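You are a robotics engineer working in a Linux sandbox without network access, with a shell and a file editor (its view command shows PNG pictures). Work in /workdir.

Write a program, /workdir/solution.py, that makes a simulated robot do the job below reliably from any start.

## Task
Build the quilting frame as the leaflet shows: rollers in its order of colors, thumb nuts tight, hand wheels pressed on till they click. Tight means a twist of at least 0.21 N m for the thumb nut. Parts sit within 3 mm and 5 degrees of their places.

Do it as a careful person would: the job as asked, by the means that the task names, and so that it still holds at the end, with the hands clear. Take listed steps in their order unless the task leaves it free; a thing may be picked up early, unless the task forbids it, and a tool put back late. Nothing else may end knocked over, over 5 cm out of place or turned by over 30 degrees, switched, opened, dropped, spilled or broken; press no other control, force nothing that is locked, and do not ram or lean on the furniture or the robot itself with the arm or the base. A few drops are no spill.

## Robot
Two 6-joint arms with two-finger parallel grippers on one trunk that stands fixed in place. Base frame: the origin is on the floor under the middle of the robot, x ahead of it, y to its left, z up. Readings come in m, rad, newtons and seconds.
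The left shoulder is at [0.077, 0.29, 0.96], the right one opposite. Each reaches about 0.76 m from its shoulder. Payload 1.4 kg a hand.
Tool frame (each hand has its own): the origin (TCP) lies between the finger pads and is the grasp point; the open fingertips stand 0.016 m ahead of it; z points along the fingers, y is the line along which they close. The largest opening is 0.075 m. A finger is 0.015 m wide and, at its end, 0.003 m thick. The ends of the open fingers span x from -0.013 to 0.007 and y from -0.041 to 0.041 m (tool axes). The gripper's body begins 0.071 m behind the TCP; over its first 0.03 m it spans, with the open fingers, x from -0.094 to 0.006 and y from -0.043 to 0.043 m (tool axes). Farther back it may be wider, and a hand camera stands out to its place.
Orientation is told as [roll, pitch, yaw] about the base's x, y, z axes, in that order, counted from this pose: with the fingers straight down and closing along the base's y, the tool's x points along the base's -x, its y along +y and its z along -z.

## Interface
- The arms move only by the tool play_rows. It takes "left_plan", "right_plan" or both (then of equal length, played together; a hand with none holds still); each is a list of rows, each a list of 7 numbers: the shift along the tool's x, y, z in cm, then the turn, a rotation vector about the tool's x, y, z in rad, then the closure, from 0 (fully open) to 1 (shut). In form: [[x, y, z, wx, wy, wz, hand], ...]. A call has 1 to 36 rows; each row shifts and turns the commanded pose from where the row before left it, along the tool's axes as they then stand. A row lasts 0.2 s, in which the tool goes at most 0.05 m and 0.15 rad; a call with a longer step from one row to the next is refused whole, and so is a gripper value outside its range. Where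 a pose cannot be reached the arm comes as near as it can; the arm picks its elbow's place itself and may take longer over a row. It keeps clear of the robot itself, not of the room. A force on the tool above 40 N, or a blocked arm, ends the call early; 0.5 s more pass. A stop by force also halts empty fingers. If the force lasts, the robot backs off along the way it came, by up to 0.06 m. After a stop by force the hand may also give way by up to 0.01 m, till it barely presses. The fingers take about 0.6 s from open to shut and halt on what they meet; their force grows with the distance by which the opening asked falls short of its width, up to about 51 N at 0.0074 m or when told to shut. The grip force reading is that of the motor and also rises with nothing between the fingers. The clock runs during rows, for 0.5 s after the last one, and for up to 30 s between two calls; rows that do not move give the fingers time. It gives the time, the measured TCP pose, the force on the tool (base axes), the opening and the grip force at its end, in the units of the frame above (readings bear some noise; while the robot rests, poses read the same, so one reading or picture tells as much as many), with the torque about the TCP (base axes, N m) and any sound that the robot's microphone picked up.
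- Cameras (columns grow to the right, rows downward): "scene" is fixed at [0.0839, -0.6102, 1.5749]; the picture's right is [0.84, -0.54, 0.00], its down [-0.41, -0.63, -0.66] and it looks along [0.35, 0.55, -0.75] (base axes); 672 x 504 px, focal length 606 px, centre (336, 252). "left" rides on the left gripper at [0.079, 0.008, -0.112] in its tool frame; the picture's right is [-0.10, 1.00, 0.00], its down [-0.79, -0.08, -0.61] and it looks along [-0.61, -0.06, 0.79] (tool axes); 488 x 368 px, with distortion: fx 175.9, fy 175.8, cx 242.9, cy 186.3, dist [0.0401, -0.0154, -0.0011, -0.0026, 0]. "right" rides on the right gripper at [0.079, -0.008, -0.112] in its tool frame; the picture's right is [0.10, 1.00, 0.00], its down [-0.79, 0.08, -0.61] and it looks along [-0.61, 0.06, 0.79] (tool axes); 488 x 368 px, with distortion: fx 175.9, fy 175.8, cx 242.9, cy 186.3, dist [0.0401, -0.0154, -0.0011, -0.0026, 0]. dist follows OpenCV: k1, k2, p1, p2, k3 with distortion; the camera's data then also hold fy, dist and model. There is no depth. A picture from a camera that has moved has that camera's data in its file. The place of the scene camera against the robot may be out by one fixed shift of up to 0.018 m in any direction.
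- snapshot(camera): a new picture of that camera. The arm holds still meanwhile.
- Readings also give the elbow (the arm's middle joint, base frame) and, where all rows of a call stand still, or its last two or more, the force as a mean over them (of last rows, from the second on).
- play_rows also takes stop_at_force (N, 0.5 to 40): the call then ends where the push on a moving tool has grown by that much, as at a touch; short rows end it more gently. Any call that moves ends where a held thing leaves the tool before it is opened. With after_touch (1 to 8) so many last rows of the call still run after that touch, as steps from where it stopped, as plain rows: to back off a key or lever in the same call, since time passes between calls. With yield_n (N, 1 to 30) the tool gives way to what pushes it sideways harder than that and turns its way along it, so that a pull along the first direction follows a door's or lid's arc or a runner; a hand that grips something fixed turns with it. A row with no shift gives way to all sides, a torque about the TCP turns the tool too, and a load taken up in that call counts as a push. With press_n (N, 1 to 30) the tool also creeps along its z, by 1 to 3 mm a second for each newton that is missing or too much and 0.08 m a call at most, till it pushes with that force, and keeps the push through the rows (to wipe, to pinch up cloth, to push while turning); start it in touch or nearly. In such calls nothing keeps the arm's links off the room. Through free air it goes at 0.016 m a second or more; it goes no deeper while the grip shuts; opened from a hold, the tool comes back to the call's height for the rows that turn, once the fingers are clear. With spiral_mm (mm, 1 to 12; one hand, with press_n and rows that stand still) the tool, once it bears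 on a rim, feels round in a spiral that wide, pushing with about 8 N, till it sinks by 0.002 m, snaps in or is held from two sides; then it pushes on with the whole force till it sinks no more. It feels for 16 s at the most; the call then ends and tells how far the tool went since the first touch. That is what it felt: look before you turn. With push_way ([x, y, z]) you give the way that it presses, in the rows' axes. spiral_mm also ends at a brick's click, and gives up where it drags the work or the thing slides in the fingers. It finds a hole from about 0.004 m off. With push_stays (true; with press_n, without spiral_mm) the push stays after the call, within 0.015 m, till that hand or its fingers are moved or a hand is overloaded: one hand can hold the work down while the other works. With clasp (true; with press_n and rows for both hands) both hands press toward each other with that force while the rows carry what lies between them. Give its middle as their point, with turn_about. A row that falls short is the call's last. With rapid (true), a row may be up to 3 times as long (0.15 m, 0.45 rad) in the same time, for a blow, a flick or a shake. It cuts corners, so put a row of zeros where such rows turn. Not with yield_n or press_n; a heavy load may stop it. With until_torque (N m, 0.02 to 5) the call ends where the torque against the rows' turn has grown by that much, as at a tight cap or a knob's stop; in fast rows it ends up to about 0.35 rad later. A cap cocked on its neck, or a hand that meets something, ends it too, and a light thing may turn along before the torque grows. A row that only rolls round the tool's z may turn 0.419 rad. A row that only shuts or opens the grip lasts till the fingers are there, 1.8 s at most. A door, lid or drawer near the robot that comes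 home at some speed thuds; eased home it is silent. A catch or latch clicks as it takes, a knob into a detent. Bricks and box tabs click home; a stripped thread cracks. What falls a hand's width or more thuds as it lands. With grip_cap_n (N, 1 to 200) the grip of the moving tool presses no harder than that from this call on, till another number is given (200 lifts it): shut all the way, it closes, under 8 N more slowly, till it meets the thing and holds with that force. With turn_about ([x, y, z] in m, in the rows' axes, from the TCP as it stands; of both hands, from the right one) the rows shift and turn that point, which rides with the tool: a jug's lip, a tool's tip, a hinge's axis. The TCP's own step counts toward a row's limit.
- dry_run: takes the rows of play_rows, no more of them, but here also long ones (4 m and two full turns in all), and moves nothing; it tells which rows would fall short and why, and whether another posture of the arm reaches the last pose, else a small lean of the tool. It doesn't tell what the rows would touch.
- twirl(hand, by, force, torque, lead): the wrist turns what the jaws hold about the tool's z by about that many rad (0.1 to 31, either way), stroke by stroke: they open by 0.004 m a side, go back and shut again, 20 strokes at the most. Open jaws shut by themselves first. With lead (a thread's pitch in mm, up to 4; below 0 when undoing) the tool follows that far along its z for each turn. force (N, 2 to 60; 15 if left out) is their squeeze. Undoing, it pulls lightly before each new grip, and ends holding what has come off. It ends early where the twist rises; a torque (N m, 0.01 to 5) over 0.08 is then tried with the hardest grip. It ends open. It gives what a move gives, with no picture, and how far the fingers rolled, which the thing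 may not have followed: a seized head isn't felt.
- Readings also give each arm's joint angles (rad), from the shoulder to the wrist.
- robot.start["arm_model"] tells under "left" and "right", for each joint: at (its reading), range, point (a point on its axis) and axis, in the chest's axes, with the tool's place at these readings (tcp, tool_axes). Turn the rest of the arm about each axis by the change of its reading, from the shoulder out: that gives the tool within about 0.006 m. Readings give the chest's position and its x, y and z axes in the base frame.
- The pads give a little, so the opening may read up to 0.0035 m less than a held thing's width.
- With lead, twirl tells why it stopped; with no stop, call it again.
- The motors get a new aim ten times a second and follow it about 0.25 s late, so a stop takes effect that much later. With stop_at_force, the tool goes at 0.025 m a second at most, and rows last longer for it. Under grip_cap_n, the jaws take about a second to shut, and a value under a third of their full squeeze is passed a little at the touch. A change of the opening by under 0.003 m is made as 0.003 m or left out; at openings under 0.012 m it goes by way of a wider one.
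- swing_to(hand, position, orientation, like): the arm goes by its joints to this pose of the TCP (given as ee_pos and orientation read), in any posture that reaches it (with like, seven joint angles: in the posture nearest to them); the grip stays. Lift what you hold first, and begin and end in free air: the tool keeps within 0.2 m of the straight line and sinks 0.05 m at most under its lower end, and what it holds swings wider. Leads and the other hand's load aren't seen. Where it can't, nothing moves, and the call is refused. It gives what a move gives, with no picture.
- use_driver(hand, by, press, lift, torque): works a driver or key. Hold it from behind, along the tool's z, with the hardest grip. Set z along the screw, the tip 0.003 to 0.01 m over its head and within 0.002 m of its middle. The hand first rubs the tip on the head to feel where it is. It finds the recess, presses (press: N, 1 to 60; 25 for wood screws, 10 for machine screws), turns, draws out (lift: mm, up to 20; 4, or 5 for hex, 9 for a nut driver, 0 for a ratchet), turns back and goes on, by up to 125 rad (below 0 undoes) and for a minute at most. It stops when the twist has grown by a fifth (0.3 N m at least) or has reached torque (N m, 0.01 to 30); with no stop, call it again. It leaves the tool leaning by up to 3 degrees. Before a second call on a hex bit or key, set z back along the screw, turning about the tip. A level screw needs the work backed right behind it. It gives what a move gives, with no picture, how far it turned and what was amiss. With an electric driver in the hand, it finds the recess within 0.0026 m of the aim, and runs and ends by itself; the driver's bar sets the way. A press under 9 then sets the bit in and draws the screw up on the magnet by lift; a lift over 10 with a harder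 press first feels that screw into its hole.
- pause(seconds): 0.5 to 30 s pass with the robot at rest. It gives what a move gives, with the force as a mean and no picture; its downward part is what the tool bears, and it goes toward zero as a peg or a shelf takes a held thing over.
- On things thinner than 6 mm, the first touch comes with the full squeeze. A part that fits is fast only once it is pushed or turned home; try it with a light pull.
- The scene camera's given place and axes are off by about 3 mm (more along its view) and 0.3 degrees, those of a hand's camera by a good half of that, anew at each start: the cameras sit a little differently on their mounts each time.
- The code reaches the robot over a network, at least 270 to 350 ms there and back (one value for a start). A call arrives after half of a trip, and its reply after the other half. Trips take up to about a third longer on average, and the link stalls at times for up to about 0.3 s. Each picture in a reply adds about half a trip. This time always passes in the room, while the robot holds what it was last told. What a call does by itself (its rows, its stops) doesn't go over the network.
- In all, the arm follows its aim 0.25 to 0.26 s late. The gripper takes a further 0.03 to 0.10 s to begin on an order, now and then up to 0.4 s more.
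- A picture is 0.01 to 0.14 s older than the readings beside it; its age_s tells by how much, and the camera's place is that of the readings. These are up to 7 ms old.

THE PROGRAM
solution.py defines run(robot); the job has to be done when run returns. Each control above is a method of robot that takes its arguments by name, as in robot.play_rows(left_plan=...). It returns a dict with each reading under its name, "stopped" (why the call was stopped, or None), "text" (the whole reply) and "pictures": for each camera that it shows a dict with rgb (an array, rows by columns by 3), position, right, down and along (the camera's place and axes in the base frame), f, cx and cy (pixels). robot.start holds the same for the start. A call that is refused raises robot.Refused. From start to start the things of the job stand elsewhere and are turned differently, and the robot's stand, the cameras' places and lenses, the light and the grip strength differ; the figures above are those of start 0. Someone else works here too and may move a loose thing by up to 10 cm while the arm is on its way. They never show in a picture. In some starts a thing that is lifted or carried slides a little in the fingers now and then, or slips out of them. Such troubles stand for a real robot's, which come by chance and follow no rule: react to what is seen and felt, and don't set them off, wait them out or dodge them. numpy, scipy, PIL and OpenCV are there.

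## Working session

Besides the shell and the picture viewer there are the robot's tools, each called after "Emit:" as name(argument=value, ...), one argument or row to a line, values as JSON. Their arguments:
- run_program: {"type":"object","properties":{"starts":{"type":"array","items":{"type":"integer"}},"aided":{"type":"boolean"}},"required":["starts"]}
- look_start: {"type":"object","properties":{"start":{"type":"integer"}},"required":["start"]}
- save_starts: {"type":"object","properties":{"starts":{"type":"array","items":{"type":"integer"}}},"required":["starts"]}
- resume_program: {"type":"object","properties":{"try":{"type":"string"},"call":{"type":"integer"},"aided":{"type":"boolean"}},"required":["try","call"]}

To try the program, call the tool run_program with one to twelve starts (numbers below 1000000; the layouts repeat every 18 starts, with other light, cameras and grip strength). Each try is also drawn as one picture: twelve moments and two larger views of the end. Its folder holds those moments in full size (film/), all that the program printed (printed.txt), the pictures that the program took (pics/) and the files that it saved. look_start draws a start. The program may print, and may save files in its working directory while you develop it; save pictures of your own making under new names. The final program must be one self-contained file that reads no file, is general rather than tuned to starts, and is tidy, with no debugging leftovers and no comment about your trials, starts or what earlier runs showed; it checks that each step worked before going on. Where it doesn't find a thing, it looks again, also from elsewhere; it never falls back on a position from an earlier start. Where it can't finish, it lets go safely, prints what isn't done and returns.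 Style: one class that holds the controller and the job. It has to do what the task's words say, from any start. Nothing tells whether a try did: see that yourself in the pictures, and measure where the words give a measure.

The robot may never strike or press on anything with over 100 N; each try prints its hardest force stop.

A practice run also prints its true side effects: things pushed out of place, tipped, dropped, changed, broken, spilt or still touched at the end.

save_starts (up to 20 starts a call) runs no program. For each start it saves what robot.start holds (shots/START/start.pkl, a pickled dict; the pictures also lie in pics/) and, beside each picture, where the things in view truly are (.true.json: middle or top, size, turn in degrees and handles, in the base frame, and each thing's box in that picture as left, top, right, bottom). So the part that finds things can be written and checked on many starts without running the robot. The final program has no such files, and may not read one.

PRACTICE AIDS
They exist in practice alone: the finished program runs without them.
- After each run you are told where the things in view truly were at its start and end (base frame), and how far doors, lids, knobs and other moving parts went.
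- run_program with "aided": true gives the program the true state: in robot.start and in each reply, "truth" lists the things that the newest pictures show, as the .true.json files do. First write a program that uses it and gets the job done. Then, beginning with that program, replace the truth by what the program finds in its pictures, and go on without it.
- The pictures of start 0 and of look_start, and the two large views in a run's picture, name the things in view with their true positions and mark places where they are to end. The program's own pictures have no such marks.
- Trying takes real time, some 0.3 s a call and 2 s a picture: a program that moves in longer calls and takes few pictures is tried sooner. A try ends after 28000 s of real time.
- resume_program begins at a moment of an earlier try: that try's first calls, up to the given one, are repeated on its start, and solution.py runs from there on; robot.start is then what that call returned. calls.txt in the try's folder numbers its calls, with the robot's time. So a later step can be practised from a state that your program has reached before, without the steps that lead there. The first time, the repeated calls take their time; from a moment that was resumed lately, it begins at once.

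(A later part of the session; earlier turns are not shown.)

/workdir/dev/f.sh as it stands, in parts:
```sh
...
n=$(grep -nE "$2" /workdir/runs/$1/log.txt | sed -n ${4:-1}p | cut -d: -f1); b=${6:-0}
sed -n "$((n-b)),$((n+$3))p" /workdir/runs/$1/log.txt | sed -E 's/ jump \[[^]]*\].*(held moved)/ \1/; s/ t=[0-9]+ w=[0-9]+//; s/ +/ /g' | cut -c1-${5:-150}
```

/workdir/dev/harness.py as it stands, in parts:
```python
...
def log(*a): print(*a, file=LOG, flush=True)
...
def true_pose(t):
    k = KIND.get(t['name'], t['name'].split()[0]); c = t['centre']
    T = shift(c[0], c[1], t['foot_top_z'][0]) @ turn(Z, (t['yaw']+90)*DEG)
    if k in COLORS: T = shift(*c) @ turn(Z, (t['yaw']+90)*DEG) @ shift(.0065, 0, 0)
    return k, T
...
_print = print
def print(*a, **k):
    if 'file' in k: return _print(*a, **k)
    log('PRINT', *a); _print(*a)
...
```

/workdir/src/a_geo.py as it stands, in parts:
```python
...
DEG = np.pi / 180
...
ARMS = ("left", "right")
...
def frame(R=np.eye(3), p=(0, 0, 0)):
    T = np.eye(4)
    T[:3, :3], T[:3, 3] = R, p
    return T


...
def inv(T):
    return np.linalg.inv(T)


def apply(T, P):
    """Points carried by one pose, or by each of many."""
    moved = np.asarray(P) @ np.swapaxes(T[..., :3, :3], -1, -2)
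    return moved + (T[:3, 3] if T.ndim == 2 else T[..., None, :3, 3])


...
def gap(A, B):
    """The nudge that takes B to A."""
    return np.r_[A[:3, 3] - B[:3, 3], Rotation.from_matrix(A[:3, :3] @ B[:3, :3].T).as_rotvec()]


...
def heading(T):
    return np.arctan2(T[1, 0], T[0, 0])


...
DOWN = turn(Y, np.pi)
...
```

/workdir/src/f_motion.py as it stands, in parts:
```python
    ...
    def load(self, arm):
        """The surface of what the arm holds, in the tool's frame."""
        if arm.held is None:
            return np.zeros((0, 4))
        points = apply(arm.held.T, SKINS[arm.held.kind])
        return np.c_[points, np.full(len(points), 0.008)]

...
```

```bash
cd /workdir; cat dev/tr.py; python3 - <<'E'
import pickle, numpy as np
rec = {r[0]: r for r in pickle.load(open('runs/032_start88/rec.pkl','rb'))}
last=None
for n in range(660, 1250):
    tr = rec[n][3].get('truth')
    if not tr: continue
    base=[t for t in tr if 'base' in t['name']]
    if not base: continue
    b=np.array(base[0]['centre']); a=np.radians(base[0]['yaw']+90); R=np.array([[np.cos(a),np.sin(a)],[-np.sin(a),np.cos(a)]])
    out=[]
    for t in tr:
        p=R@(np.array(t['centre'])-b)[:2]
        if t['name'] in('cap rail','side cheek') and abs(p[1]-.1)<.01 or t['name'] in ('washer','thumb nut') and np.hypot(p[0]+.093,p[1]-.1)<.02 or 'roller' in t['name']:
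            out.append('%s %s %s t%s' % (t['name'].split()[-1][:3]+t['name'][0], (p*1e3).round(0).astype(int).tolist() if 'roller' not in t['name'] else int(p[1]*1e3), t['foot_top_z'], t.get('tilt', [v for k,v in t.items() if 'tilt' in k or 'lean' in k])))
    s=' | '.join(sorted(o for o in out if 'rol' not in o))
    import re
    key=re.sub(r'\[-?\d+, -?\d+\] ','',s)
    if key!=last: print(n, s)
    last=key
E
```

```text
import sys,pickle
# tr.py RUN name n...
rec=pickle.load(open(f'/workdir/runs/{sys.argv[1]}/rec.pkl','rb'))
for n,name,kw,r in rec:
    if str(n) in sys.argv[3:]:
        for t in r.get('truth') or []:
            if any(s in t['name'] for s in sys.argv[2].split(',')): print(n,{k:v for k,v in t.items() if k not in('box',)})
660 ches [-1, 101] [0.758, 0.813] t0 | raic [1, 99] [0.813, 0.835] t2 | wasw [-92, 100] [0.834, 0.837] t2
663 ches [0, 101] [0.758, 0.813] t0 | raic [1, 99] [0.813, 0.834] t2 | wasw [-92, 101] [0.833, 0.836] t2
711 ches [-1, 100] [0.758, 0.813] t0 | raic [0, 99] [0.813, 0.834] t2 | wasw [-93, 99] [0.832, 0.835] t1
715 ches [-1, 100] [0.758, 0.813] t0 | raic [0, 99] [0.813, 0.834] t2 | wasw [-93, 98] [0.833, 0.836] t2
728 ches [-2, 101] [0.758, 0.813] t0 | raic [-1, 100] [0.813, 0.834] t2 | wasw [-94, 98] [0.834, 0.836] t0
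729 ches [-2, 101] [0.758, 0.813] t0 | raic [-1, 100] [0.813, 0.834] t2 | wasw [-94, 98] [0.833, 0.836] t2
735 ches [-2, 101] [0.758, 0.813] t0 | raic [-1, 100] [0.813, 0.834] t2 | wasw [-94, 99] [0.833, 0.835] t2
739 ches [-1, 101] [0.758, 0.813] t0 | raic [0, 100] [0.813, 0.834] t2 | wasw [-93, 98] [0.833, 0.836] t2
741 ches [-2, 101] [0.758, 0.813] t0 | raic [-1, 100] [0.813, 0.834] t2 | wasw [-94, 99] [0.832, 0.835] t2
745 ches [-2, 101] [0.758, 0.813] t0 | raic [-1, 100] [0.813, 0.834] t2 | wasw [-94, 99] [0.833, 0.836] t2
747 ches [-2, 101] [0.758, 0.813] t0 | raic [0, 100] [0.813, 0.834] t2 | wasw [-93, 99] [0.833, 0.835] t1
751 ches [-2, 101] [0.758, 0.813] t0 | raic [-1, 100] [0.813, 0.834] t2 | wasw [-93, 99] [0.833, 0.836] t2
753 ches [-2, 101] [0.758, 0.813] t0 | raic [0, 100] [0.813, 0.834] t2 | wasw [-93, 100] [0.833, 0.835] t1
757 ches [-2, 101] [0.758, 0.813] t0 | raic [0, 100] [0.813, 0.834] t2 | wasw [-93, 99] [0.833, 0.836] t2
759 ches [-2, 101] [0.758, 0.813] t0 | raic [0, 100] [0.813, 0.834] t2 | wasw [-93, 100] [0.833, 0.835] t1
763 ches [-2, 101] [0.758, 0.813] t0 | raic [0, 100] [0.813, 0.834] t2 | wasw [-93, 100] [0.833, 0.836] t2
766 ches [-1, 101] [0.758, 0.813] t0 | raic [0, 101] [0.813, 0.834] t2 | wasw [-92, 100] [0.833, 0.835] t1
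767 ches [-1, 101] [0.758, 0.813] t0 | raic [0, 101] [0.813, 0.834] t2 | wasw [-93, 100] [0.833, 0.836] t2
819 ches [-1, 101] [0.758, 0.813] t0 | raic [1, 100] [0.813, 0.834] t2 | wasw [-93, 99] [0.834, 0.837] t2
820 ches [-1, 101] [0.758, 0.813] t0 | raic [1, 100] [0.813, 0.834] t2 | wasw [-93, 100] [0.833, 0.836] t2
829 ches [-1, 101] [0.758, 0.813] t0 | raic [1, 100] [0.813, 0.834] t2 | wasw [-92, 99] [0.833, 0.835] t1
833 ches [0, 101] [0.758, 0.813] t0 | raic [1, 100] [0.813, 0.834] t2 | wasw [-92, 99] [0.833, 0.836] t2
836 ches [0, 101] [0.758, 0.813] t0 | raic [1, 100] [0.813, 0.834] t2 | wasw [-92, 100] [0.833, 0.835] t1
848 ches [0, 101] [0.758, 0.813] t0 | raic [1, 100] [0.813, 0.834] t2 | wasw [-92, 100] [0.833, 0.836] t2
851 ches [-1, 101] [0.758, 0.813] t0 | raic [1, 100] [0.813, 0.833] t2 | wasw [-92, 101] [0.832, 0.835] t2
852 ches [-1, 101] [0.758, 0.813] t0 | raic [1, 100] [0.813, 0.834] t2 | wasw [-92, 100] [0.833, 0.836] t2
853 ches [-1, 101] [0.758, 0.813] t0 | raic [1, 100] [0.813, 0.835] t2 | wasw [-92, 100] [0.834, 0.836] t2
856 ches [0, 101] [0.758, 0.813] t0 | raic [2, 100] [0.813, 0.835] t2 | wasw [-92, 101] [0.833, 0.836] t2
857 ches [0, 101] [0.758, 0.813] t0 | raic [2, 100] [0.813, 0.834] t2 | wasw [-92, 101] [0.833, 0.836] t2
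858 ches [0, 101] [0.758, 0.813] t0 | raic [2, 101] [0.813, 0.834] t2 | wasw [-92, 101] [0.832, 0.835] t2
859 ches [0, 101] [0.758, 0.813] t0 | raic [2, 100] [0.813, 0.834] t2 | wasw [-92, 101] [0.833, 0.836] t2
860 ches [-2, 101] [0.758, 0.813] t0 | raic [1, 100] [0.813, 0.835] t2 | wasw [-93, 100] [0.834, 0.836] t2
863 ches [-1, 101] [0.758, 0.813] t0 | raic [2, 100] [0.813, 0.834] t2 | wasw [-93, 100] [0.833, 0.836] t2
866 ches [-1, 101] [0.758, 0.813] t0 | raic [1, 100] [0.813, 0.834] t2 | wasw [-93, 100] [0.832, 0.835] t1
867 ches [-1, 101] [0.758, 0.813] t0 | raic [2, 100] [0.813, 0.834] t2 | wasw [-93, 100] [0.833, 0.836] t2
872 ches [-2, 101] [0.758, 0.813] t0 | raic [1, 100] [0.813, 0.833] t2 | wasw [-94, 100] [0.832, 0.835] t2
880 ches [0, 101] [0.758, 0.813] t0 | raic [2, 100] [0.813, 0.833] t3 | wasw [-92, 101] [0.832, 0.835] t2
883 ches [-1, 101] [0.758, 0.813] t0 | raic [1, 100] [0.813, 0.833] t3 | wasw [-93, 100] [0.832, 0.835] t3
884 ches [0, 101] [0.758, 0.813] t0 | raic [2, 100] [0.813, 0.833] t3 | wasw [-92, 101] [0.832, 0.835] t2
885 ches [0, 101] [0.758, 0.813] t0 | raic [2, 100] [0.813, 0.833] t2 | wasw [-92, 101] [0.832, 0.835] t2
886 ches [0, 100] [0.758, 0.813] t0 | raic [2, 99] [0.813, 0.833] t3 | wasw [-92, 100] [0.832, 0.835] t2
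887 ches [0, 100] [0.758, 0.813] t0 | raic [2, 99] [0.813, 0.833] t3 | wasw [-92, 100] [0.832, 0.834] t2
888 ches [0, 100] [0.758, 0.813] t0 | raic [2, 99] [0.813, 0.833] t3 | wasw [-92, 100] [0.832, 0.835] t2
889 ches [0, 100] [0.758, 0.813] t0 | raic [2, 99] [0.813, 0.833] t3 | wasw [-92, 100] [0.831, 0.835] t3
891 ches [-2, 101] [0.758, 0.813] t0 | raic [0, 100] [0.813, 0.833] t3 | wasw [-94, 99] [0.832, 0.835] t2
892 ches [-1, 100] [0.758, 0.813] t0 | raic [1, 99] [0.813, 0.833] t3 | wasw [-93, 99] [0.831, 0.834] t2
893 ches [-1, 100] [0.758, 0.813] t0 | raic [1, 99] [0.813, 0.833] t3 | wasw [-93, 99] [0.832, 0.834] t1
894 ches [-1, 100] [0.758, 0.813] t0 | raic [1, 99] [0.813, 0.833] t3 | wasw [-93, 99] [0.831, 0.834] t2
895 ches [-1, 101] [0.758, 0.813] t0 | raic [1, 99] [0.813, 0.833] t3 | wasw [-92, 100] [0.831, 0.835] t3
897 ches [-2, 100] [0.758, 0.813] t0 | raic [0, 100] [0.813, 0.833] t3 | wasw [-94, 99] [0.831, 0.835] t2
898 ches [-1, 101] [0.758, 0.813] t0 | raic [0, 101] [0.813, 0.832] t3 | wasw [-93, 101] [0.831, 0.834] t2
900 ches [-1, 101] [0.758, 0.813] t0 | raic [2, 100] [0.813, 0.833] t3 | wasw [-93, 101] [0.831, 0.835] t2
901 ches [-1, 101] [0.758, 0.813] t0 | raic [2, 100] [0.813, 0.832] t3 | wasw [-93, 101] [0.831, 0.834] t3
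902 ches [0, 102] [0.758, 0.813] t0 | raic [1, 100] [0.813, 0.833] t3 | wasw [-93, 100] [0.831, 0.835] t3
904 ches [-2, 101] [0.758, 0.813] t0 | raic [0, 99] [0.813, 0.832] t3 | wasw [-94, 99] [0.831, 0.834] t2
906 ches [-2, 101] [0.758, 0.813] t0 | raic [0, 99] [0.813, 0.833] t3 | wasw [-94, 99] [0.831, 0.835] t3
907 ches [-1, 101] [0.758, 0.813] t0 | raic [1, 100] [0.813, 0.832] t3 | wasw [-93, 99] [0.831, 0.834] t3
908 ches [-1, 101] [0.758, 0.813] t0 | raic [1, 100] [0.813, 0.833] t3 | wasw [-93, 101] [0.831, 0.834] t3
910 ches [-2, 101] [0.758, 0.813] t0 | raic [0, 99] [0.813, 0.832] t3 | wasw [-94, 100] [0.831, 0.834] t2
912 ches [-2, 101] [0.758, 0.813] t0 | raic [0, 99] [0.813, 0.833] t3 | wasw [-94, 100] [0.831, 0.834] t3
913 ches [-2, 101] [0.758, 0.813] t0 | raic [0, 99] [0.813, 0.833] t4 | wasw [-94, 100] [0.831, 0.834] t3
915 ches [-1, 101] [0.758, 0.813] t0 | raic [1, 99] [0.813, 0.833] t3 | wasw [-93, 101] [0.831, 0.834] t3
932 ches [-1, 100] [0.758, 0.813] t0 | raic [1, 99] [0.813, 0.832] t3 | wasw [-93, 100] [0.831, 0.834] t2
933 ches [-1, 100] [0.758, 0.813] t0 | raic [1, 99] [0.813, 0.832] t2 | wasw [-93, 99] [0.831, 0.834] t1
935 ches [-1, 101] [0.758, 0.813] t0 | raic [0, 100] [0.813, 0.832] t2 | wasw [-94, 100] [0.831, 0.834] t2
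936 ches [-1, 101] [0.758, 0.813] t0 | raic [1, 99] [0.813, 0.833] t3 | wasw [-94, 100] [0.831, 0.834] t3
1188 ches [0, 102] [0.758, 0.813] t0 | raic [2, 99] [0.813, 0.832] t3 | wasw [-92, 101] [0.831, 0.834] t2
1192 ches [-1, 101] [0.758, 0.813] t0 | raic [1, 99] [0.813, 0.833] t3 | wasw [-93, 101] [0.831, 0.834] t3
1246 ches [-1, 101] [0.758, 0.813] t0 | raic [1, 99] [0.813, 0.832] t3 | wasw [-93, 100] [0.831, 0.834] t2
```

```bash
cd /workdir; awk '/^\[672 /{p=1} /^\[940 /{p=0} p' runs/032_start88/log.txt | grep -E "stroke|STROKES|PRINT|SEATED|FEEL|!!" | sed -E 's/ t=[0-9]+ w=[0-9]+//; s/ +/ /g' | cut -c1-150
```

```text
[700] SEATED nut out 0.9 match 0.37 shown 39 paint 0.88
[700] STROKES left span 220 tilt 0
[710] stroke turned 3.81 left 5.39 False [-0.07, 0.06, 0.07] drag [0. 0. 0.] moved [ 0.642 0.062 -0.337]
[716] stroke turned 3.81 left 4.79 False [-0.06, 0.06, 0.07] drag [-0.219 0.147 0. ] moved [ 1.637 1.503 -0.681]
[722] stroke turned 3.81 left 4.18 False [-0.07, -0.01, 0.05] drag [-0.768 -0.434 0. ] moved [ 0.649 1.086 -0.641]
[728] stroke turned 3.81 left 3.57 False [-0.06, 0.03, 0.07] drag [-0.889 -0.482 0. ] moved [ 1.261 1.317 -0.438]
[734] stroke turned 3.81 left 2.97 False [-0.08, -0.02, 0.03] drag [-1.177 -0.582 0. ] moved [ 1.764 0.968 -0.661]
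[740] stroke turned 3.80 left 2.36 False [-0.13, 0.03, 0.08] drag [-1.261 -0.831 0. ] moved [ 0.565 0.58 -0.067]
[746] stroke turned 3.81 left 1.76 False [-0.03, 0.05, 0.04] drag [-1.785 -1.075 0. ] moved [ 0.278 -0.261 -0.718]
[752] stroke turned 3.80 left 1.15 False [-0.09, -0.02, 0.06] drag [-2.137 -1.19 0. ] moved [ 0.114 0.849 -0.129]
[758] stroke turned 3.81 left 0.55 False [-0.08, 0.03, 0.06] drag [-2.652 -1.457 0. ] moved [-0.608 0.876 0.123]
[765] stroke turned 3.81 left -0.06 False [-0.06, 0.01, 0.05] drag [-3.127 -1.872 0. ] moved [-0.809 0.455 -0.573]
[772] stroke turned 3.81 left -0.67 False [-0.01, 0.03, 0.08] drag [-3.556 -2.467 0. ] moved [-0.332 0.916 0.35 ]
[779] stroke turned 3.81 left -1.27 False [-0.05, 0.04, 0.08] drag [-3.829 -2.823 0. ] moved [ 1.299 0.862 -0.745]
[786] stroke turned 3.82 left -1.88 False [-0.06, 0.03, 0.11] drag [-4.209 -3.801 0. ] moved [0.308 1.32 0.455]
[793] stroke turned 3.83 left -2.49 False [-0.08, -0.02, 0.04] drag [-4.403 -4.472 0. ] moved [ 2.706 1.581 -0.094]
[800] stroke turned 3.83 left -3.10 False [-0.02, 0.06, 0.09] drag [-5. -4.94 0. ] moved [ 1.708 0.873 -0.371]
[807] stroke turned 3.82 left -3.71 False [-0.07, 0.02, 0.04] drag [-5. -4.981 0. ] moved [ 1.284 1.041 -0.62 ]
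[814] stroke turned 3.82 left -4.32 False [-0.06, 0.03, 0.05] drag [-5. -5. 0.] moved [ 1.645 0.913 -0.393]
[821] stroke turned 3.82 left -4.92 False [-0.05, 0.02, 0.07] drag [-5. -5. 0.] moved [ 2.507 0.941 -0.399]
[828] stroke turned 3.82 left -5.53 False [-0.08, 0.02, 0.04] drag [-5. -5. 0.] moved [ 1.018 0.535 -0.608]
[835] stroke turned 3.82 left -6.14 False [-0.07, -0.01, 0.05] drag [-5. -5. 0.] moved [ 0.969 0.768 -0.764]
PRINT Mishap: a nut does not go down its thread.
[841] STROKES left span 230 tilt 0
[851] stroke turned 4.00 left -0.64 False [0.07, 0.16, 0.07] drag [0. 0. 0.] moved [-0.464 1.351 -0.415]
[858] stroke turned 3.99 left -1.27 False [0.03, 0.06, 0.07] drag [-0.043 -0.806 0. ] moved [ 1.452 1.622 -0.711]
[865] stroke turned 4.00 left -1.91 False [-0.03, 0.02, 0.07] drag [-0.631 -1.811 0. ] moved [ 0.069 1.188 -0.148]
[872] stroke turned 3.99 left -2.54 False [-0.08, 0.34, 0.2] drag [-1.321 -3.216 0. ] moved [ 1.421 2.037 -0.831]
 !! 878 play_rows stopped in row 23 (left hand): the torque grew by the amount asked; the commanded pose is now the measured one {}
[878] stroke turned 1.25 left -2.74 True [-0.09, -0.02, -0.06] drag [-1.922 -3.818 0. ] moved [4.231 3.949 0.545]
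 !! 884 play_rows stopped in row 23 (left hand): the torque grew by the amount asked; the commanded pose is now the measured one {}
[884] stroke turned 1.33 left -2.95 True [-0.5, -0.17, 0.11] drag [-5. -5. 0.] moved [2.322 0.672 0.669]
 !! 890 play_rows stopped in row 22 (left hand): the torque grew by the amount asked; the commanded pose is now the measured one {}
[890] stroke turned 1.28 left -3.16 True [-0.22, -0.04, -0.04] drag [-5. -5. 0.] moved [ 1.837 -0.42 0.744]
 !! 896 play_rows stopped in row 24 (left hand): the torque grew by the amount asked; the commanded pose is now the measured one {}
[896] stroke turned 1.38 left -3.38 True [0.15, 0.2, -0.19] drag [-5. -5. 0.] moved [2.093 1.958 0.327]
 !! 902 play_rows stopped in row 22 (left hand): the torque grew by the amount asked; the commanded pose is now the measured one {}
[902] stroke turned 1.29 left -3.58 True [-0.17, 0.01, 0.04] drag [-5. -5. 0.] moved [4.286 1.324 1.048]
 !! 908 play_rows stopped in row 21 (left hand): the torque grew by the amount asked; the commanded pose is now the measured one {}
[908] stroke turned 1.21 left -3.78 True [0.13, 0.06, -0.25] drag [-5. -5. 0.] moved [1.379 1.401 0.254]
 !! 914 play_rows stopped in row 3 (left hand): the torque grew by the amount asked; the commanded pose is now the measured one {}
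[914] stroke turned 0.03 left -3.78 True [0.2, 0.44, -0.21] drag [-5. -5. 0.] moved [ 1.015 -0.752 0.145]
[967] SEATED nut out 0.5 match 0.57 shown 37 paint 0.93
[967] STROKES right span 150 tilt 25
[976] stroke turned 2.60 left 5.59 False [0.19, 0.01, 0.08] drag [0. 0. 0.] moved [-1.794 1.242 -1.233]
[982] stroke turned 2.61 left 5.17 False [0.21, 0.02, 0.09] drag [1.765 0.407 0. ] moved [ 2.139 1.326 -1.162]
[988] stroke turned 2.61 left 4.76 False [-0.01, 0.44, 0.12] drag [ 1.798 -0.005 0. ] moved [ 2.424 -0.244 -1.147]
[994] stroke turned 2.60 left 4.34 False [0.02, 0.84, 0.12] drag [1.406 0.194 0. ] moved [ 1.001 1.151 -0.956]
[1000] stroke turned 2.61 left 3.93 False [0.11, -0.17, 0.07] drag [0.528 0.173 0. ] moved [ 0.274 -0.065 0.518]
[1006] stroke turned 2.60 left 3.51 False [0.11, 0.45, 0.1] drag [0.761 0.398 0. ] moved [ 3.394 0.724 -1.075]
[1012] stroke turned 2.60 left 3.10 False [0.14, 0.58, 0.12] drag [-0.877 -0.098 0. ] moved [ 2.078 -0.101 -0.68 ]
[1018] stroke turned 2.60 left 2.68 False [-0.02, 0.23, 0.09] drag [-2.423 -0.035 0. ] moved [ 0.133 -0.945 -1.351]
[1024] stroke turned 2.62 left 2.27 False [0.07, -0.54, 0.04] drag [-3.197 0.052 0. ] moved [-3.532 -1.431 -0.605]
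[1030] stroke turned 2.62 left 1.85 False [-0.08, 0.07, 0.07] drag [-1.364 0.541 0. ] moved [ 1.955 -2.336 -1.36 ]
[1036] stroke turned 2.61 left 1.44 False [0.08, 0.19, 0.06] drag [-2.359 1.214 0. ] moved [ 1.654 -1.019 -1.785]
[1042] stroke turned 2.60 left 1.02 False [-0.08, 0.63, 0.11] drag [-2.838 1.733 0. ] moved [ 0.922 -1.178 -0.489]
[1048] stroke turned 2.60 left 0.61 False [-0.08, 0.43, 0.09] drag [-3.68 1.785 0. ] moved [ 0.946 -1.406 -0.87 ]
[1055] stroke turned 2.61 left 0.19 False [0.01, 0.31, 0.08] drag [-4.343 1.03 0. ] moved [ 1.132 -3.751 -0.443]
 !! 1061 play_rows stopped in row 21 (right hand): the torque grew by the amount asked; the commanded pose is now the measured one {}
[1061] stroke turned 1.22 left -0.00 True [0.14, 0.04, -0.05] drag [-3.946 2.305 0. ] moved [ 1.335 0.773 -1.735]
 !! 1067 play_rows stopped in row 5 (right hand): the torque grew by the amount asked; the commanded pose is now the measured one {}
[1067] stroke turned 0.19 left -0.03 True [0.2, -0.32, -0.25] drag [-4.229 2.81 0. ] moved [-0.193 1.549 -1.383]
[1099] SEATED nut out 0.2 match 0.55 shown 32 paint 0.89
[1099] STROKES right span 230 tilt 0
[1108] stroke turned 3.99 left 5.37 False [-0.17, -0.23, 0.01] drag [0. 0. 0.] moved [ 0.15 0.297 -0.236]
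[1114] stroke turned 4.01 left 4.73 False [-0.13, -0.17, 0.04] drag [-0.26 0.477 0. ] moved [ 0.182 1.004 -0.503]
[1120] stroke turned 4.00 left 4.09 False [-0.03, -0.41, 0.05] drag [-0.581 1.558 0. ] moved [ 0.58 2.641 -0.639]
[1126] stroke turned 3.99 left 3.46 False [-0.18, -0.28, 0.09] drag [-0.898 1.86 0. ] moved [ 0.11 1.957 -0.524]
[1132] stroke turned 3.98 left 2.82 False [-0.11, -0.38, 0.05] drag [-1.203 2.02 0. ] moved [-0.739 1.428 -0.508]
[1138] stroke turned 3.99 left 2.19 False [0.06, -0.43, 0.04] drag [-1.543 2.375 0. ] moved [-1.157 2.539 -0.403]
[1144] stroke turned 3.99 left 1.55 False [0.05, -0.46, 0.03] drag [-1.378 2.478 0. ] moved [ 0.23 1.033 -0.071]
[1150] stroke turned 3.99 left 0.92 False [0.22, -0.36, 0.09] drag [-1.596 2.673 0. ] moved [-0.753 2.291 -0.857]
[1157] stroke turned 4.00 left 0.28 False [-0.07, 0.11, 0.07] drag [-1.762 2.533 0. ] moved [-1.447 3.274 0.012]
 !! 1164 play_rows stopped in row 12 (right hand): the torque grew by the amount asked; the commanded pose is now the measured one {}
[1164] stroke turned 2.95 left -0.19 True [-0.03, 0.15, -0.14] drag [-1.616 1.978 0. ] moved [-1.531 2.345 -0.738]
 !! 1170 play_rows stopped in row 3 (right hand): the torque grew by the amount asked; the commanded pose is now the measured one {}
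[1170] stroke turned 0.03 left -0.19 True [-0.34, 0.35, -0.23] drag [-1.542 1.164 0. ] moved [-1.108 3.215 -0.075]
 !! 1251 play_rows None {'heard': 'snap'}
[1257] SEATED wheel out 0.0 match 0.66 shown 31 paint 0.91
PRINT The wheel catches on its way in.
[1309] FEEL [ 1.161 -108.927 65.509] [[-0.0019, 0.0046, 0.0009]]
 !! 1319 play_rows stopped in row 4 (left hand): the force on the tool passed its limit at 43 N (the readings are from after the stop); the commanded 
 !! 1320 play_rows stopped in row 3 (left hand): the force on the tool passed its limit at 54 N (the readings are from after the stop); the commanded 
 !! 1321 play_rows stopped in row 3 (left hand): the force on the tool passed its limit at 53 N (the readings are from after the stop); the commanded 
PRINT Mishap: the wheel does not click.
 !! 1381 play_rows stopped in row 3 (left hand): the force on the tool passed its limit at 45 N (the readings are from after the stop); the commanded 
 !! 1382 play_rows stopped in row 3 (left hand): the force on the tool passed its limit at 56 N (the readings are from after the stop); the commanded 
PRINT Mishap: the wheel does not click.
 !! 1446 play_rows stopped in row 3 (left hand): the force on the tool passed its limit at 43 N (the readings are from after the stop); the commanded 
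 !! 1447 play_rows stopped in row 3 (left hand): the force on the tool passed its limit at 57 N (the readings are from after the stop); the commanded 
PRINT Mishap: the wheel does not click.
 !! 1513 play_rows stopped in row 3 (left hand): the force on the tool passed its limit at 45 N (the readings are from after the stop); the commanded 
 !! 1514 play_rows stopped in row 3 (left hand): the force on the tool passed its limit at 57 N (the readings are from after the stop); the commanded 
PRINT Mishap: the wheel does not click.
PRINT The wheel catches on its way in.
 !! 1567 play_rows stopped in row 3 (right hand): it sank and bears again, or is held from two sides; the commanded pose is now the measured one {}
[1568] FEEL [ 0.375 -110.409 66.134] [[-0.0015, 0.0129, -0.0008]]
 !! 1579 play_rows stopped in row 2 (right hand): the force on the tool passed its limit at 48 N (the readings are from after the stop); the commanded
 !! 1580 play_rows stopped in row 4 (right hand): the force on the tool passed its limit at 58 N (the readings are from after the stop); the commanded
PRINT Mishap: the wheel does not click.
 !! 1642 play_rows stopped in row 3 (left hand): the force on the tool passed its limit at 45 N (the readings are from after the stop); the commanded 
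 !! 1643 play_rows stopped in row 3 (left hand): the force on the tool passed its limit at 54 N (the readings are from after the stop); the commanded 
PRINT Mishap: the wheel does not click.
PRINT The wheel catches on its way in.
 !! 1697 play_rows stopped in row 3 (right hand): it sank and bears again, or is held from two sides; the commanded pose is now the measured one {}
[1698] FEEL [ 0.345 -105.364 68.006] [[-0.0023, 0.0155, 0.0028]]
 !! 1709 play_rows stopped in row 2 (left hand): the force on the tool passed its limit at 45 N (the readings are from after the stop); the commanded 
 !! 1710 play_rows stopped in row 4 (left hand): the force on the tool passed its limit at 52 N (the readings are from after the stop); the commanded 
PRINT Mishap: the wheel does not click.
PRINT Giving up: the wheel does not click.
PRINT Not done: wheel, wheel.
```

```bash
cd /workdir; cat > dev/q53.py <<'E'
import pickle, numpy as np, sys, re
# q53.py RUN first last side : truth of rail / washers / nuts on one side
rec = {r[0]: r for r in pickle.load(open('runs/%s/rec.pkl' % sys.argv[1],'rb'))}; side = float(sys.argv[4])
last=None
for n in range(int(sys.argv[2]), int(sys.argv[3])):
    tr = rec[n][3].get('truth')
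    if not tr: continue
    base=[t for t in tr if 'base' in t['name']]
    if not base: continue
    b=np.array(base[0]['centre']); a=np.radians(base[0]['yaw']+90); R=np.array([[np.cos(a),np.sin(a)],[-np.sin(a),np.cos(a)]])
    out=[]; key=[]
    for t in tr:
        p=R@(np.array(t['centre'])-b)[:2]
        if t['name'] in('cap rail','side cheek','washer','thumb nut') and abs(p[1]-.1*side)<.012 and abs(p[0]) < .11:
            out.append('%s %s %s' % (t['name'].split()[-1][:3], (p*1e3).round(0).astype(int).tolist(), [int(round(z*1e3))-740 for z in t['foot_top_z']]))
            if 'rail' in t['name']: key.append(t['foot_top_z'])
    if key and key!=last: print(n, rec[n][1][:4], ' | '.join(sorted(out))); last=key
E
python3 dev/q53.py 032_start88 311 670 1 | head -40; awk '/^\[502 /{p=1} /^\[672 /{p=0} p' runs/032_start88/log.txt | grep -E "stroke|STROKES|PRINT|SEATED|FEEL|SLIDE|jaws.*0.03" | sed -E 's/ t=[0-9]+ w=[0-9]+//; s/ +/ /g' | cut -c1-150 | grep -v "jaws.*0.05" | head -40
```

```text
311 snap che [-1, 99] [18, 73] | rai [-1, 101] [73, 87]
518 play che [0, 101] [18, 74] | rai [0, 101] [73, 91] | was [-93, 101] [87, 90] | was [93, 100] [90, 93]
519 play che [0, 101] [18, 74] | rai [-1, 101] [73, 92] | was [-93, 102] [87, 90] | was [93, 99] [92, 94]
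520 play che [-1, 102] [18, 73] | rai [0, 101] [74, 94] | was [-92, 101] [89, 91] | was [94, 99] [94, 96]
521 play che [-1, 102] [18, 73] | rai [0, 101] [73, 92] | was [-92, 101] [87, 93] | was [93, 100] [88, 95]
569 play che [-2, 101] [18, 73] | rai [-1, 100] [74, 91] | was [-94, 100] [87, 94] | was [92, 102] [87, 94]
599 play che [-2, 101] [18, 73] | rai [0, 100] [73, 91] | was [-93, 100] [87, 94] | was [93, 101] [87, 94]
602 play che [-2, 101] [18, 73] | rai [0, 100] [74, 91] | was [-93, 100] [87, 94] | was [93, 101] [87, 94]
603 play che [-1, 101] [18, 74] | rai [0, 100] [74, 92] | was [-93, 101] [87, 94] | was [93, 101] [88, 94]
604 play che [-1, 101] [18, 73] | rai [0, 100] [73, 91] | was [-93, 100] [87, 94] | was [93, 100] [87, 94]
610 play che [-1, 101] [18, 73] | rai [0, 100] [73, 92] | was [-93, 101] [88, 94] | was [93, 101] [87, 93]
614 play che [-1, 101] [18, 73] | rai [1, 100] [73, 91] | was [-92, 101] [87, 94] | was [93, 101] [87, 93]
615 play che [-1, 101] [18, 73] | rai [1, 100] [73, 93] | was [-93, 100] [89, 95] | was [93, 101] [86, 93]
616 play che [-1, 101] [18, 73] | rai [1, 100] [73, 94] | was [-93, 100] [90, 96] | was [93, 101] [87, 92]
617 play che [-1, 101] [18, 73] | rai [1, 101] [73, 92] | was [-93, 101] [88, 94] | was [94, 101] [87, 93]
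629 play che [0, 101] [18, 73] | rai [2, 100] [73, 93] | was [-92, 101] [90, 95] | was [94, 99] [87, 92]
632 play che [0, 101] [18, 73] | rai [1, 100] [73, 92] | was [-92, 101] [89, 94] | was [94, 100] [86, 92]
633 play che [-1, 101] [18, 73] | rai [1, 100] [73, 93] | was [-92, 101] [90, 95] | was [93, 99] [87, 92]
638 play che [-1, 101] [18, 73] | rai [1, 100] [73, 92] | was [-92, 101] [90, 95] | was [94, 100] [86, 92]
639 play che [-1, 101] [18, 73] | rai [1, 100] [73, 93] | was [-92, 101] [91, 95] | was [93, 99] [87, 91]
645 play che [-1, 101] [18, 73] | rai [1, 99] [73, 94] | was [-92, 100] [92, 95] | was [94, 99] [87, 91]
657 play che [-1, 101] [18, 73] | rai [1, 99] [73, 95] | was [-92, 100] [94, 97] | was [94, 98] [87, 90]
663 play che [0, 101] [18, 73] | rai [1, 99] [73, 94] | was [-92, 101] [93, 96] | was [94, 99] [87, 90]
[502] SEATED washer out -0.0 match 0.75 shown 17 paint 0.93
[502] SLIDE (array([0.471, 0.008]), 0) [1.09]
[521] jaws [('l', 0.034, 0.0339, 0.0), ('r', 0.034, 0.0339, 0.1)]
[549] jaws [('r', 0.0366, 0.0362, 0.1)]
[551] SEATED nut out 0.5 match 0.67 shown 46 paint 0.93
[551] STROKES left span 110 tilt 40
[561] stroke turned 1.90 left 5.70 False [0.01, 0.26, 0.08] drag [0. 0. 0.] moved [2.203 2.28 0.868]
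[567] stroke turned 1.90 left 5.40 False [0.04, 0.26, 0.12] drag [-0.335 -1.41 0. ] moved [ 1.87 -0.592 0.865]
[573] stroke turned 1.90 left 5.09 False [0.16, 0.43, 0.11] drag [-1.609 -2.19 0. ] moved [ 1.862 -0.172 0.96 ]
[579] stroke turned 1.90 left 4.79 False [0.01, 0.39, 0.07] drag [-3.656 -2.817 0. ] moved [-0.333 -2.312 0.161]
[585] stroke turned 1.90 left 4.49 False [0.15, 0.47, 0.13] drag [-4.479 -3.523 0. ] moved [-1.412 -1.067 0.912]
[591] stroke turned 1.89 left 4.19 False [0.02, 0.52, 0.12] drag [-4.71 -4.906 0. ] moved [-1.377 -2.661 0.606]
[597] stroke turned 1.89 left 3.89 False [0.08, 0.44, 0.08] drag [-4.543 -4.83 0. ] moved [ 0.327 -2.51 0.084]
[603] stroke turned 1.89 left 3.59 False [0.1, 0.56, 0.13] drag [-4.783 -4.918 0. ] moved [-0.641 -3.081 0.991]
[609] stroke turned 1.89 left 3.29 False [-0.07, 0.61, 0.11] drag [-4.938 -5. 0. ] moved [ 0.161 -3.312 0.129]
[615] stroke turned 1.89 left 2.99 False [0.1, 0.61, 0.15] drag [-4.975 -4.963 0. ] moved [ 0.257 -2.629 -0.373]
[621] stroke turned 1.89 left 2.69 False [-0.09, 0.22, 0.09] drag [-5. -4.751 0. ] moved [-2.265 -1.05 0.564]
[627] stroke turned 1.89 left 2.39 False [0.09, 0.52, 0.09] drag [-4.27 -5. 0. ] moved [-1.13 -2.859 0.266]
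[633] stroke turned 1.89 left 2.09 False [0.09, 0.39, 0.1] drag [-4.061 -5. 0. ] moved [-1.351 -1.71 0.379]
[639] stroke turned 1.89 left 1.79 False [-0.07, 0.42, 0.07] drag [-4.273 -5. 0. ] moved [-0.692 -3.52 -0.559]
[645] stroke turned 1.88 left 1.49 False [0.15, 0.63, 0.08] drag [-4.389 -5. 0. ] moved [-1.238 -3.796 -0.082]
[651] stroke turned 1.88 left 1.19 False [-0.05, 0.63, 0.11] drag [-4.379 -5. 0. ] moved [-1.279 -3.415 -0.135]
[657] stroke turned 1.88 left 0.89 False [0.01, 0.47, 0.07] drag [-4.482 -5. 0. ] moved [-0.792 -3.92 -0.217]
[663] stroke turned 1.23 left 0.69 True [0.18, -0.09, 0.02] drag [-4.445 -5. 0. ] moved [-0.701 -2.33 -0.433]
[669] stroke turned 0.12 left 0.67 True [0.3, 0.09, 0.06] drag [-4.545 -5. 0. ] moved [ 0.338 -0.748 -0.131]
```

```bash
cd /workdir; cat > dev/q54.py <<'E'
import pickle, numpy as np, sys, re, glob
# lift of the held sides during slides
for d in sorted(glob.glob('runs/%s*' % sys.argv[1])):
    try: rec = {r[0]: r for r in pickle.load(open(d + '/rec.pkl','rb'))}
    except Exception: continue
    L = open(d + '/log.txt').read().split('\n'); row = []
    for i, l in enumerate(L):
        m = re.match(r'\[(\d+) .*\] SLIDE', l)
        if not m: continue
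        js = []
        for k in L[i+1:]:
            if 'PUT' in k: break
            j = re.match(r'\[(\d+) .*jaws', k)
            if j: js.append(int(j[1]))
        if len(js) < 2: continue
        tops = []
        for n in range(js[0], js[1] + 4):
            tr = rec[n][3].get('truth') or []
            z = [t['foot_top_z'][1] - .827 for t in tr if 'rail' in t['name'] and t['centre'][2] > .8] or [t['foot_top_z'][1] - .813 for t in tr if 'cheek' in t['name']]
            tops.append(max(z + [0]) * 1e3)
        row.append('%d:%.0f/%.0f' % (js[0], max(tops), tops[-1]))
    print(d[5:], ' '.join(row))
E
python3 dev/q54.py 03
```

```text
030_start101 
030_start84 99:1/0 216:0/0 445:1/0 743:5/0 1003:2/0
030_start85 99:1/0 218:1/0 467:4/0 750:1/0 1018:0/0
030_start86 134:3/0 251:1/0 568:4/0 854:2/0 1144:0/0
030_start87 101:1/0
030_start88 102:1/0 216:0/0 532:9/0 819:1/0 1071:0/0
030_start89 99:1/0 215:1/0 454:1/0 737:1/0 990:0/0
030_start90 96:1/0 218:0/0
030_start93 101:0/0 217:1/0 441:1/0 724:3/0 974:1/0
030_start94 114:2/0 231:1/0
030_start95 96:1/0 214:2/0 483:3/0 779:1/0 1033:0/0
030_start96 116:2/0 235:1/0 572:1/0
031_start76 
031_start78 
031_start94 
031_start96 
032_start101 852:0/0
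032_start102 96:2/0 209:3/0 451:2/0 745:3/0 1005:0/0
032_start108 96:0/0 210:0/0 711:1/0 989:0/0
032_start87 99:2/0 220:1/0 510:3/0 823:1/0 1068:0/0
032_start88 144:2/0 258:2/0 517:7/5 932:6/6 1188:6/6
032_start91 99:1/0 217:1/0 482:3/0 760:1/0 1029:0/0
032_start93 99:0/0 214:1/0 433:3/0 719:2/0 974:0/0
032_start94 115:1/0 234:2/0 534:4/0 870:1/0 1151:0/0
032_start96 117:3/0 239:0/0 798:2/0 1106:0/0
032_start97 99:1/0 213:0/0 439:3/0 741:3/0 988:0/0
032_start98 114:2/0 231:1/0 472:2/0 766:4/0 1039:0/0
032_start99 102:1/0 219:1/0 542:3/0 837:1/0 1082:0/0
```

```bash
cd /workdir; cat dev/off.py; cat > dev/q55.py <<'E'
exec(open('/workdir/dev/off.py').read())
import re
for d in sorted(glob.glob('runs/%s*' % sys.argv[1])):
    try: rec = {r[0]: r for r in pickle.load(open(d + '/rec.pkl','rb'))}
    except Exception: continue
    L = open(d + '/log.txt').read().split('\n')
    for i, l in enumerate(L):
        m = re.match(r'\[(\d+) .*\] SLIDE', l)
        if not m: continue
        js = []
        for k in L[i+1:]:
            if 'PUT' in k: break
            j = re.match(r'\[(\d+) .*jaws', k)
            if j: js.append(int(j[1]))
        if len(js) < 2 or js[0] < 400 or js[0] > 600: continue
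        first = {}
        for n in range(js[0], js[1]):
            r = rec[n][3]; tr = r.get('truth') or []
            B = [true_pose(t)[1] for t in tr if 'base' in t['name']]
            if not B: continue
            out = []
            for a in ARMS:
                T = inv(B[0]) @ frame(Rotation.from_euler("xyz", r[a + "_orientation"]).as_matrix(), r[a + "_ee_pos"]) @ DOWN
                first.setdefault(a, T)
                z = [t['foot_top_z'][1] - .827 for t in tr if 'rail' in t['name'] and apply(inv(B[0]), t['centre'])[1] * (1 if a == 'left' else -1) > 0]
                out.append('%s lift %s' % ((gap(T, first[a]) * U).round(0).astype(int), [round(x * 1e3) for x in z]) if n > js[0] else 'at %s z %s' % ((T[:3, 3] * 1e3).round(0), T[:3, 2].round(1)))
            _print(d[5:], n, (B[0][:2, 3] * 1e3).round(), round(heading(B[0]) / DEG), ' | '.join(out))
E
python3 dev/q55.py 032 | cut -c1-170
```

```text
import os,sys,glob
os.chdir('/workdir/v')
src=''.join(open(f).read() for f in sorted(glob.glob('/workdir/src/[a-y]_*.py')))+open('/workdir/dev/harness.py').read()
exec(compile(src,'all','exec'))
os.chdir('/workdir')
def load(ck):
    n,st=pickle.load(open(ck,'rb'));b=Dev.__new__(Dev);vars(b).update(st);b.robot=Bag(n=n,truth=None);upgrade(b);return b
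032_start102 451 [516. -36.] -9 at [-17.  89. 100.] z [ 0.3 -0.  -0.9] | at [ -22. -101.   94.] z [ 0.2  0.  -1. ]
032_start102 452 [520. -20.] 14 [-8 -3  0 -2  0  1] lift [0] | [-1  0  1  1 -1  1] lift [2]
032_start102 453 [517. -19.] 16 [-10  -4   0  -2   0   2] lift [0] | [ 1 -1  1  1 -1  2] lift [1]
032_start102 454 [517. -19.] 17 [-8 -2  1 -2  0  1] lift [2] | [-1 -1  2  1 -1  1] lift [2]
032_start87 510 [486. -28.] -2 at [-19. 110.  89.] z [ 0.2  0.  -1. ] | at [-18. -93.  94.] z [ 0.1  0.  -1. ]
032_start87 511 [486. -20.] -1 [-1  3  0 -2 -1  1] lift [1] | [-1  5  1 -2  0  0] lift [2]
032_start87 512 [486. -13.] -1 [-2  2  0 -3 -1  1] lift [1] | [-1  5  1 -3 -1  1] lift [3]
032_start87 513 [486. -13.] -1 [-2  1 -1 -3 -1  1] lift [1] | [-1  3  1 -3  0  1] lift [1]
032_start88 517 [514. -10.] -11 at [-24. 104.  91.] z [ 0.3  0.  -1. ] | at [-22. -96.  92.] z [ 0.1  0.1 -1. ]
032_start88 518 [494.  10.] 0 [-1 -2  2 -1 -3  0] lift [4] | [-5  4  1  0 -3  0] lift [5]
032_start88 519 [487.  11.] 1 [-2 -2  2  0 -3 -1] lift [5] | [-6  4  2  0 -3  0] lift [5]
032_start88 520 [487.  11.] 1 [ 1 -1  4  0 -3 -1] lift [7] | [-3  4  2  0 -4  0] lift [5]
032_start91 482 [504. -10.] -9 at [-22.  96.  95.] z [ 0.2 -0.  -1. ] | at [ -19. -104.   92.] z [ 0.1  0.  -1. ]
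032_start91 483 [498.  -7.] 5 [-3 -5  0 -1 -1  1] lift [0] | [ 1 -1  1  1  0  1] lift [1]
032_start91 484 [497.  -9.] 7 [-4 -6  0  0 -1  1] lift [0] | [ 1 -2  1  2  0  1] lift [2]
032_start91 485 [497.  -9.] 7 [-3 -5  1  0 -1  1] lift [0] | [ 0 -2  2  2  1  1] lift [3]
032_start93 433 [490. -35.] -10 at [-22.  94.  95.] z [ 0.2 -0.  -1. ] | at [-19. -93.  90.] z [ 0.   0.1 -1. ]
032_start93 434 [480.  -6.] -3 [-3  4  1 -1 -1  1] lift [1] | [-1  5  1 -1 -1  1] lift [1]
032_start93 435 [478.   0.] -1 [-3  5  1 -2 -1  0] lift [1] | [-3  7  0 -2 -1  0] lift [1]
032_start93 436 [478.   0.] -1 [-1  3  2 -2 -2  0] lift [3] | [-3  5  0 -2 -1  0] lift [1]
032_start94 534 [499. -17.] -10 at [-22. 105.  90.] z [ 0.2 -0.  -1. ] | at [ -19. -104.   91.] z [ 0.1  0.  -1. ]
032_start94 535 [487.  -4.] -3 [-3  2  0 -1 -2  1] lift [3] | [-3  4  2  0 -1  1] lift [3]
032_start94 536 [482.   2.] 0 [-2  2  0 -2 -3  0] lift [3] | [-4  4  1 -1 -1  0] lift [4]
032_start94 537 [482.   2.] 0 [-1  0  0 -2 -3  0] lift [3] | [-3  2  2 -1 -2  0] lift [4]
032_start97 439 [498. -43.] -11 at [-21. 100.  95.] z [ 0.4  0.  -0.9] | at [-21. -96.  92.] z [ 0.   0.1 -1. ]
032_start97 440 [485. -27.] -3 [-2 -1  0 -1 -2  1] lift [1] | [ 1  3  0 -1  0  1] lift [1]
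032_start97 441 [484. -25.] -2 [-3 -2  1 -2 -2  1] lift [3] | [ 1  4  0 -2 -1  2] lift [1]
032_start97 442 [484. -25.] -2 [-2 -2  1 -2 -2  1] lift [3] | [ 1  3  0 -2 -1  2] lift [1]
032_start98 472 [501. -26.] -9 at [-23. 105.  91.] z [ 0.2 -0.  -1. ] | at [-24. -98.  94.] z [ 0.2  0.  -1. ]
032_start98 473 [518. -29.] 14 [-1 -4  0  1 -1  1] lift [0] | [ 3 -1  1  0 -1  2] lift [2]
032_start98 474 [514. -29.] 17 [-1 -4  1  1 -2  1] lift [0] | [ 3 -2  2  0 -1  1] lift [2]
032_start98 475 [514. -29.] 17 [ 0 -4  1  2 -2  1] lift [1] | [ 3 -2  2  0 -1  1] lift [2]
032_start99 542 [500. -36.] -9 at [-23. 103.  92.] z [ 0.2 -0.  -1. ] | at [-19. -98.  92.] z [ 0.1  0.  -1. ]
032_start99 543 [491. -10.] -2 [-2  3  0 -2 -2  1] lift [2] | [-2  5  1 -2 -1  1] lift [2]
032_start99 544 [486.   0.] 0 [-1  3  0 -2 -2  0] lift [1] | [-3  5  2 -2 -1  1] lift [3]
032_start99 545 [486.   0.] 0 [-1  2 -1 -2 -2  0] lift [1] | [-3  4  2 -3 -1  1] lift [2]
```

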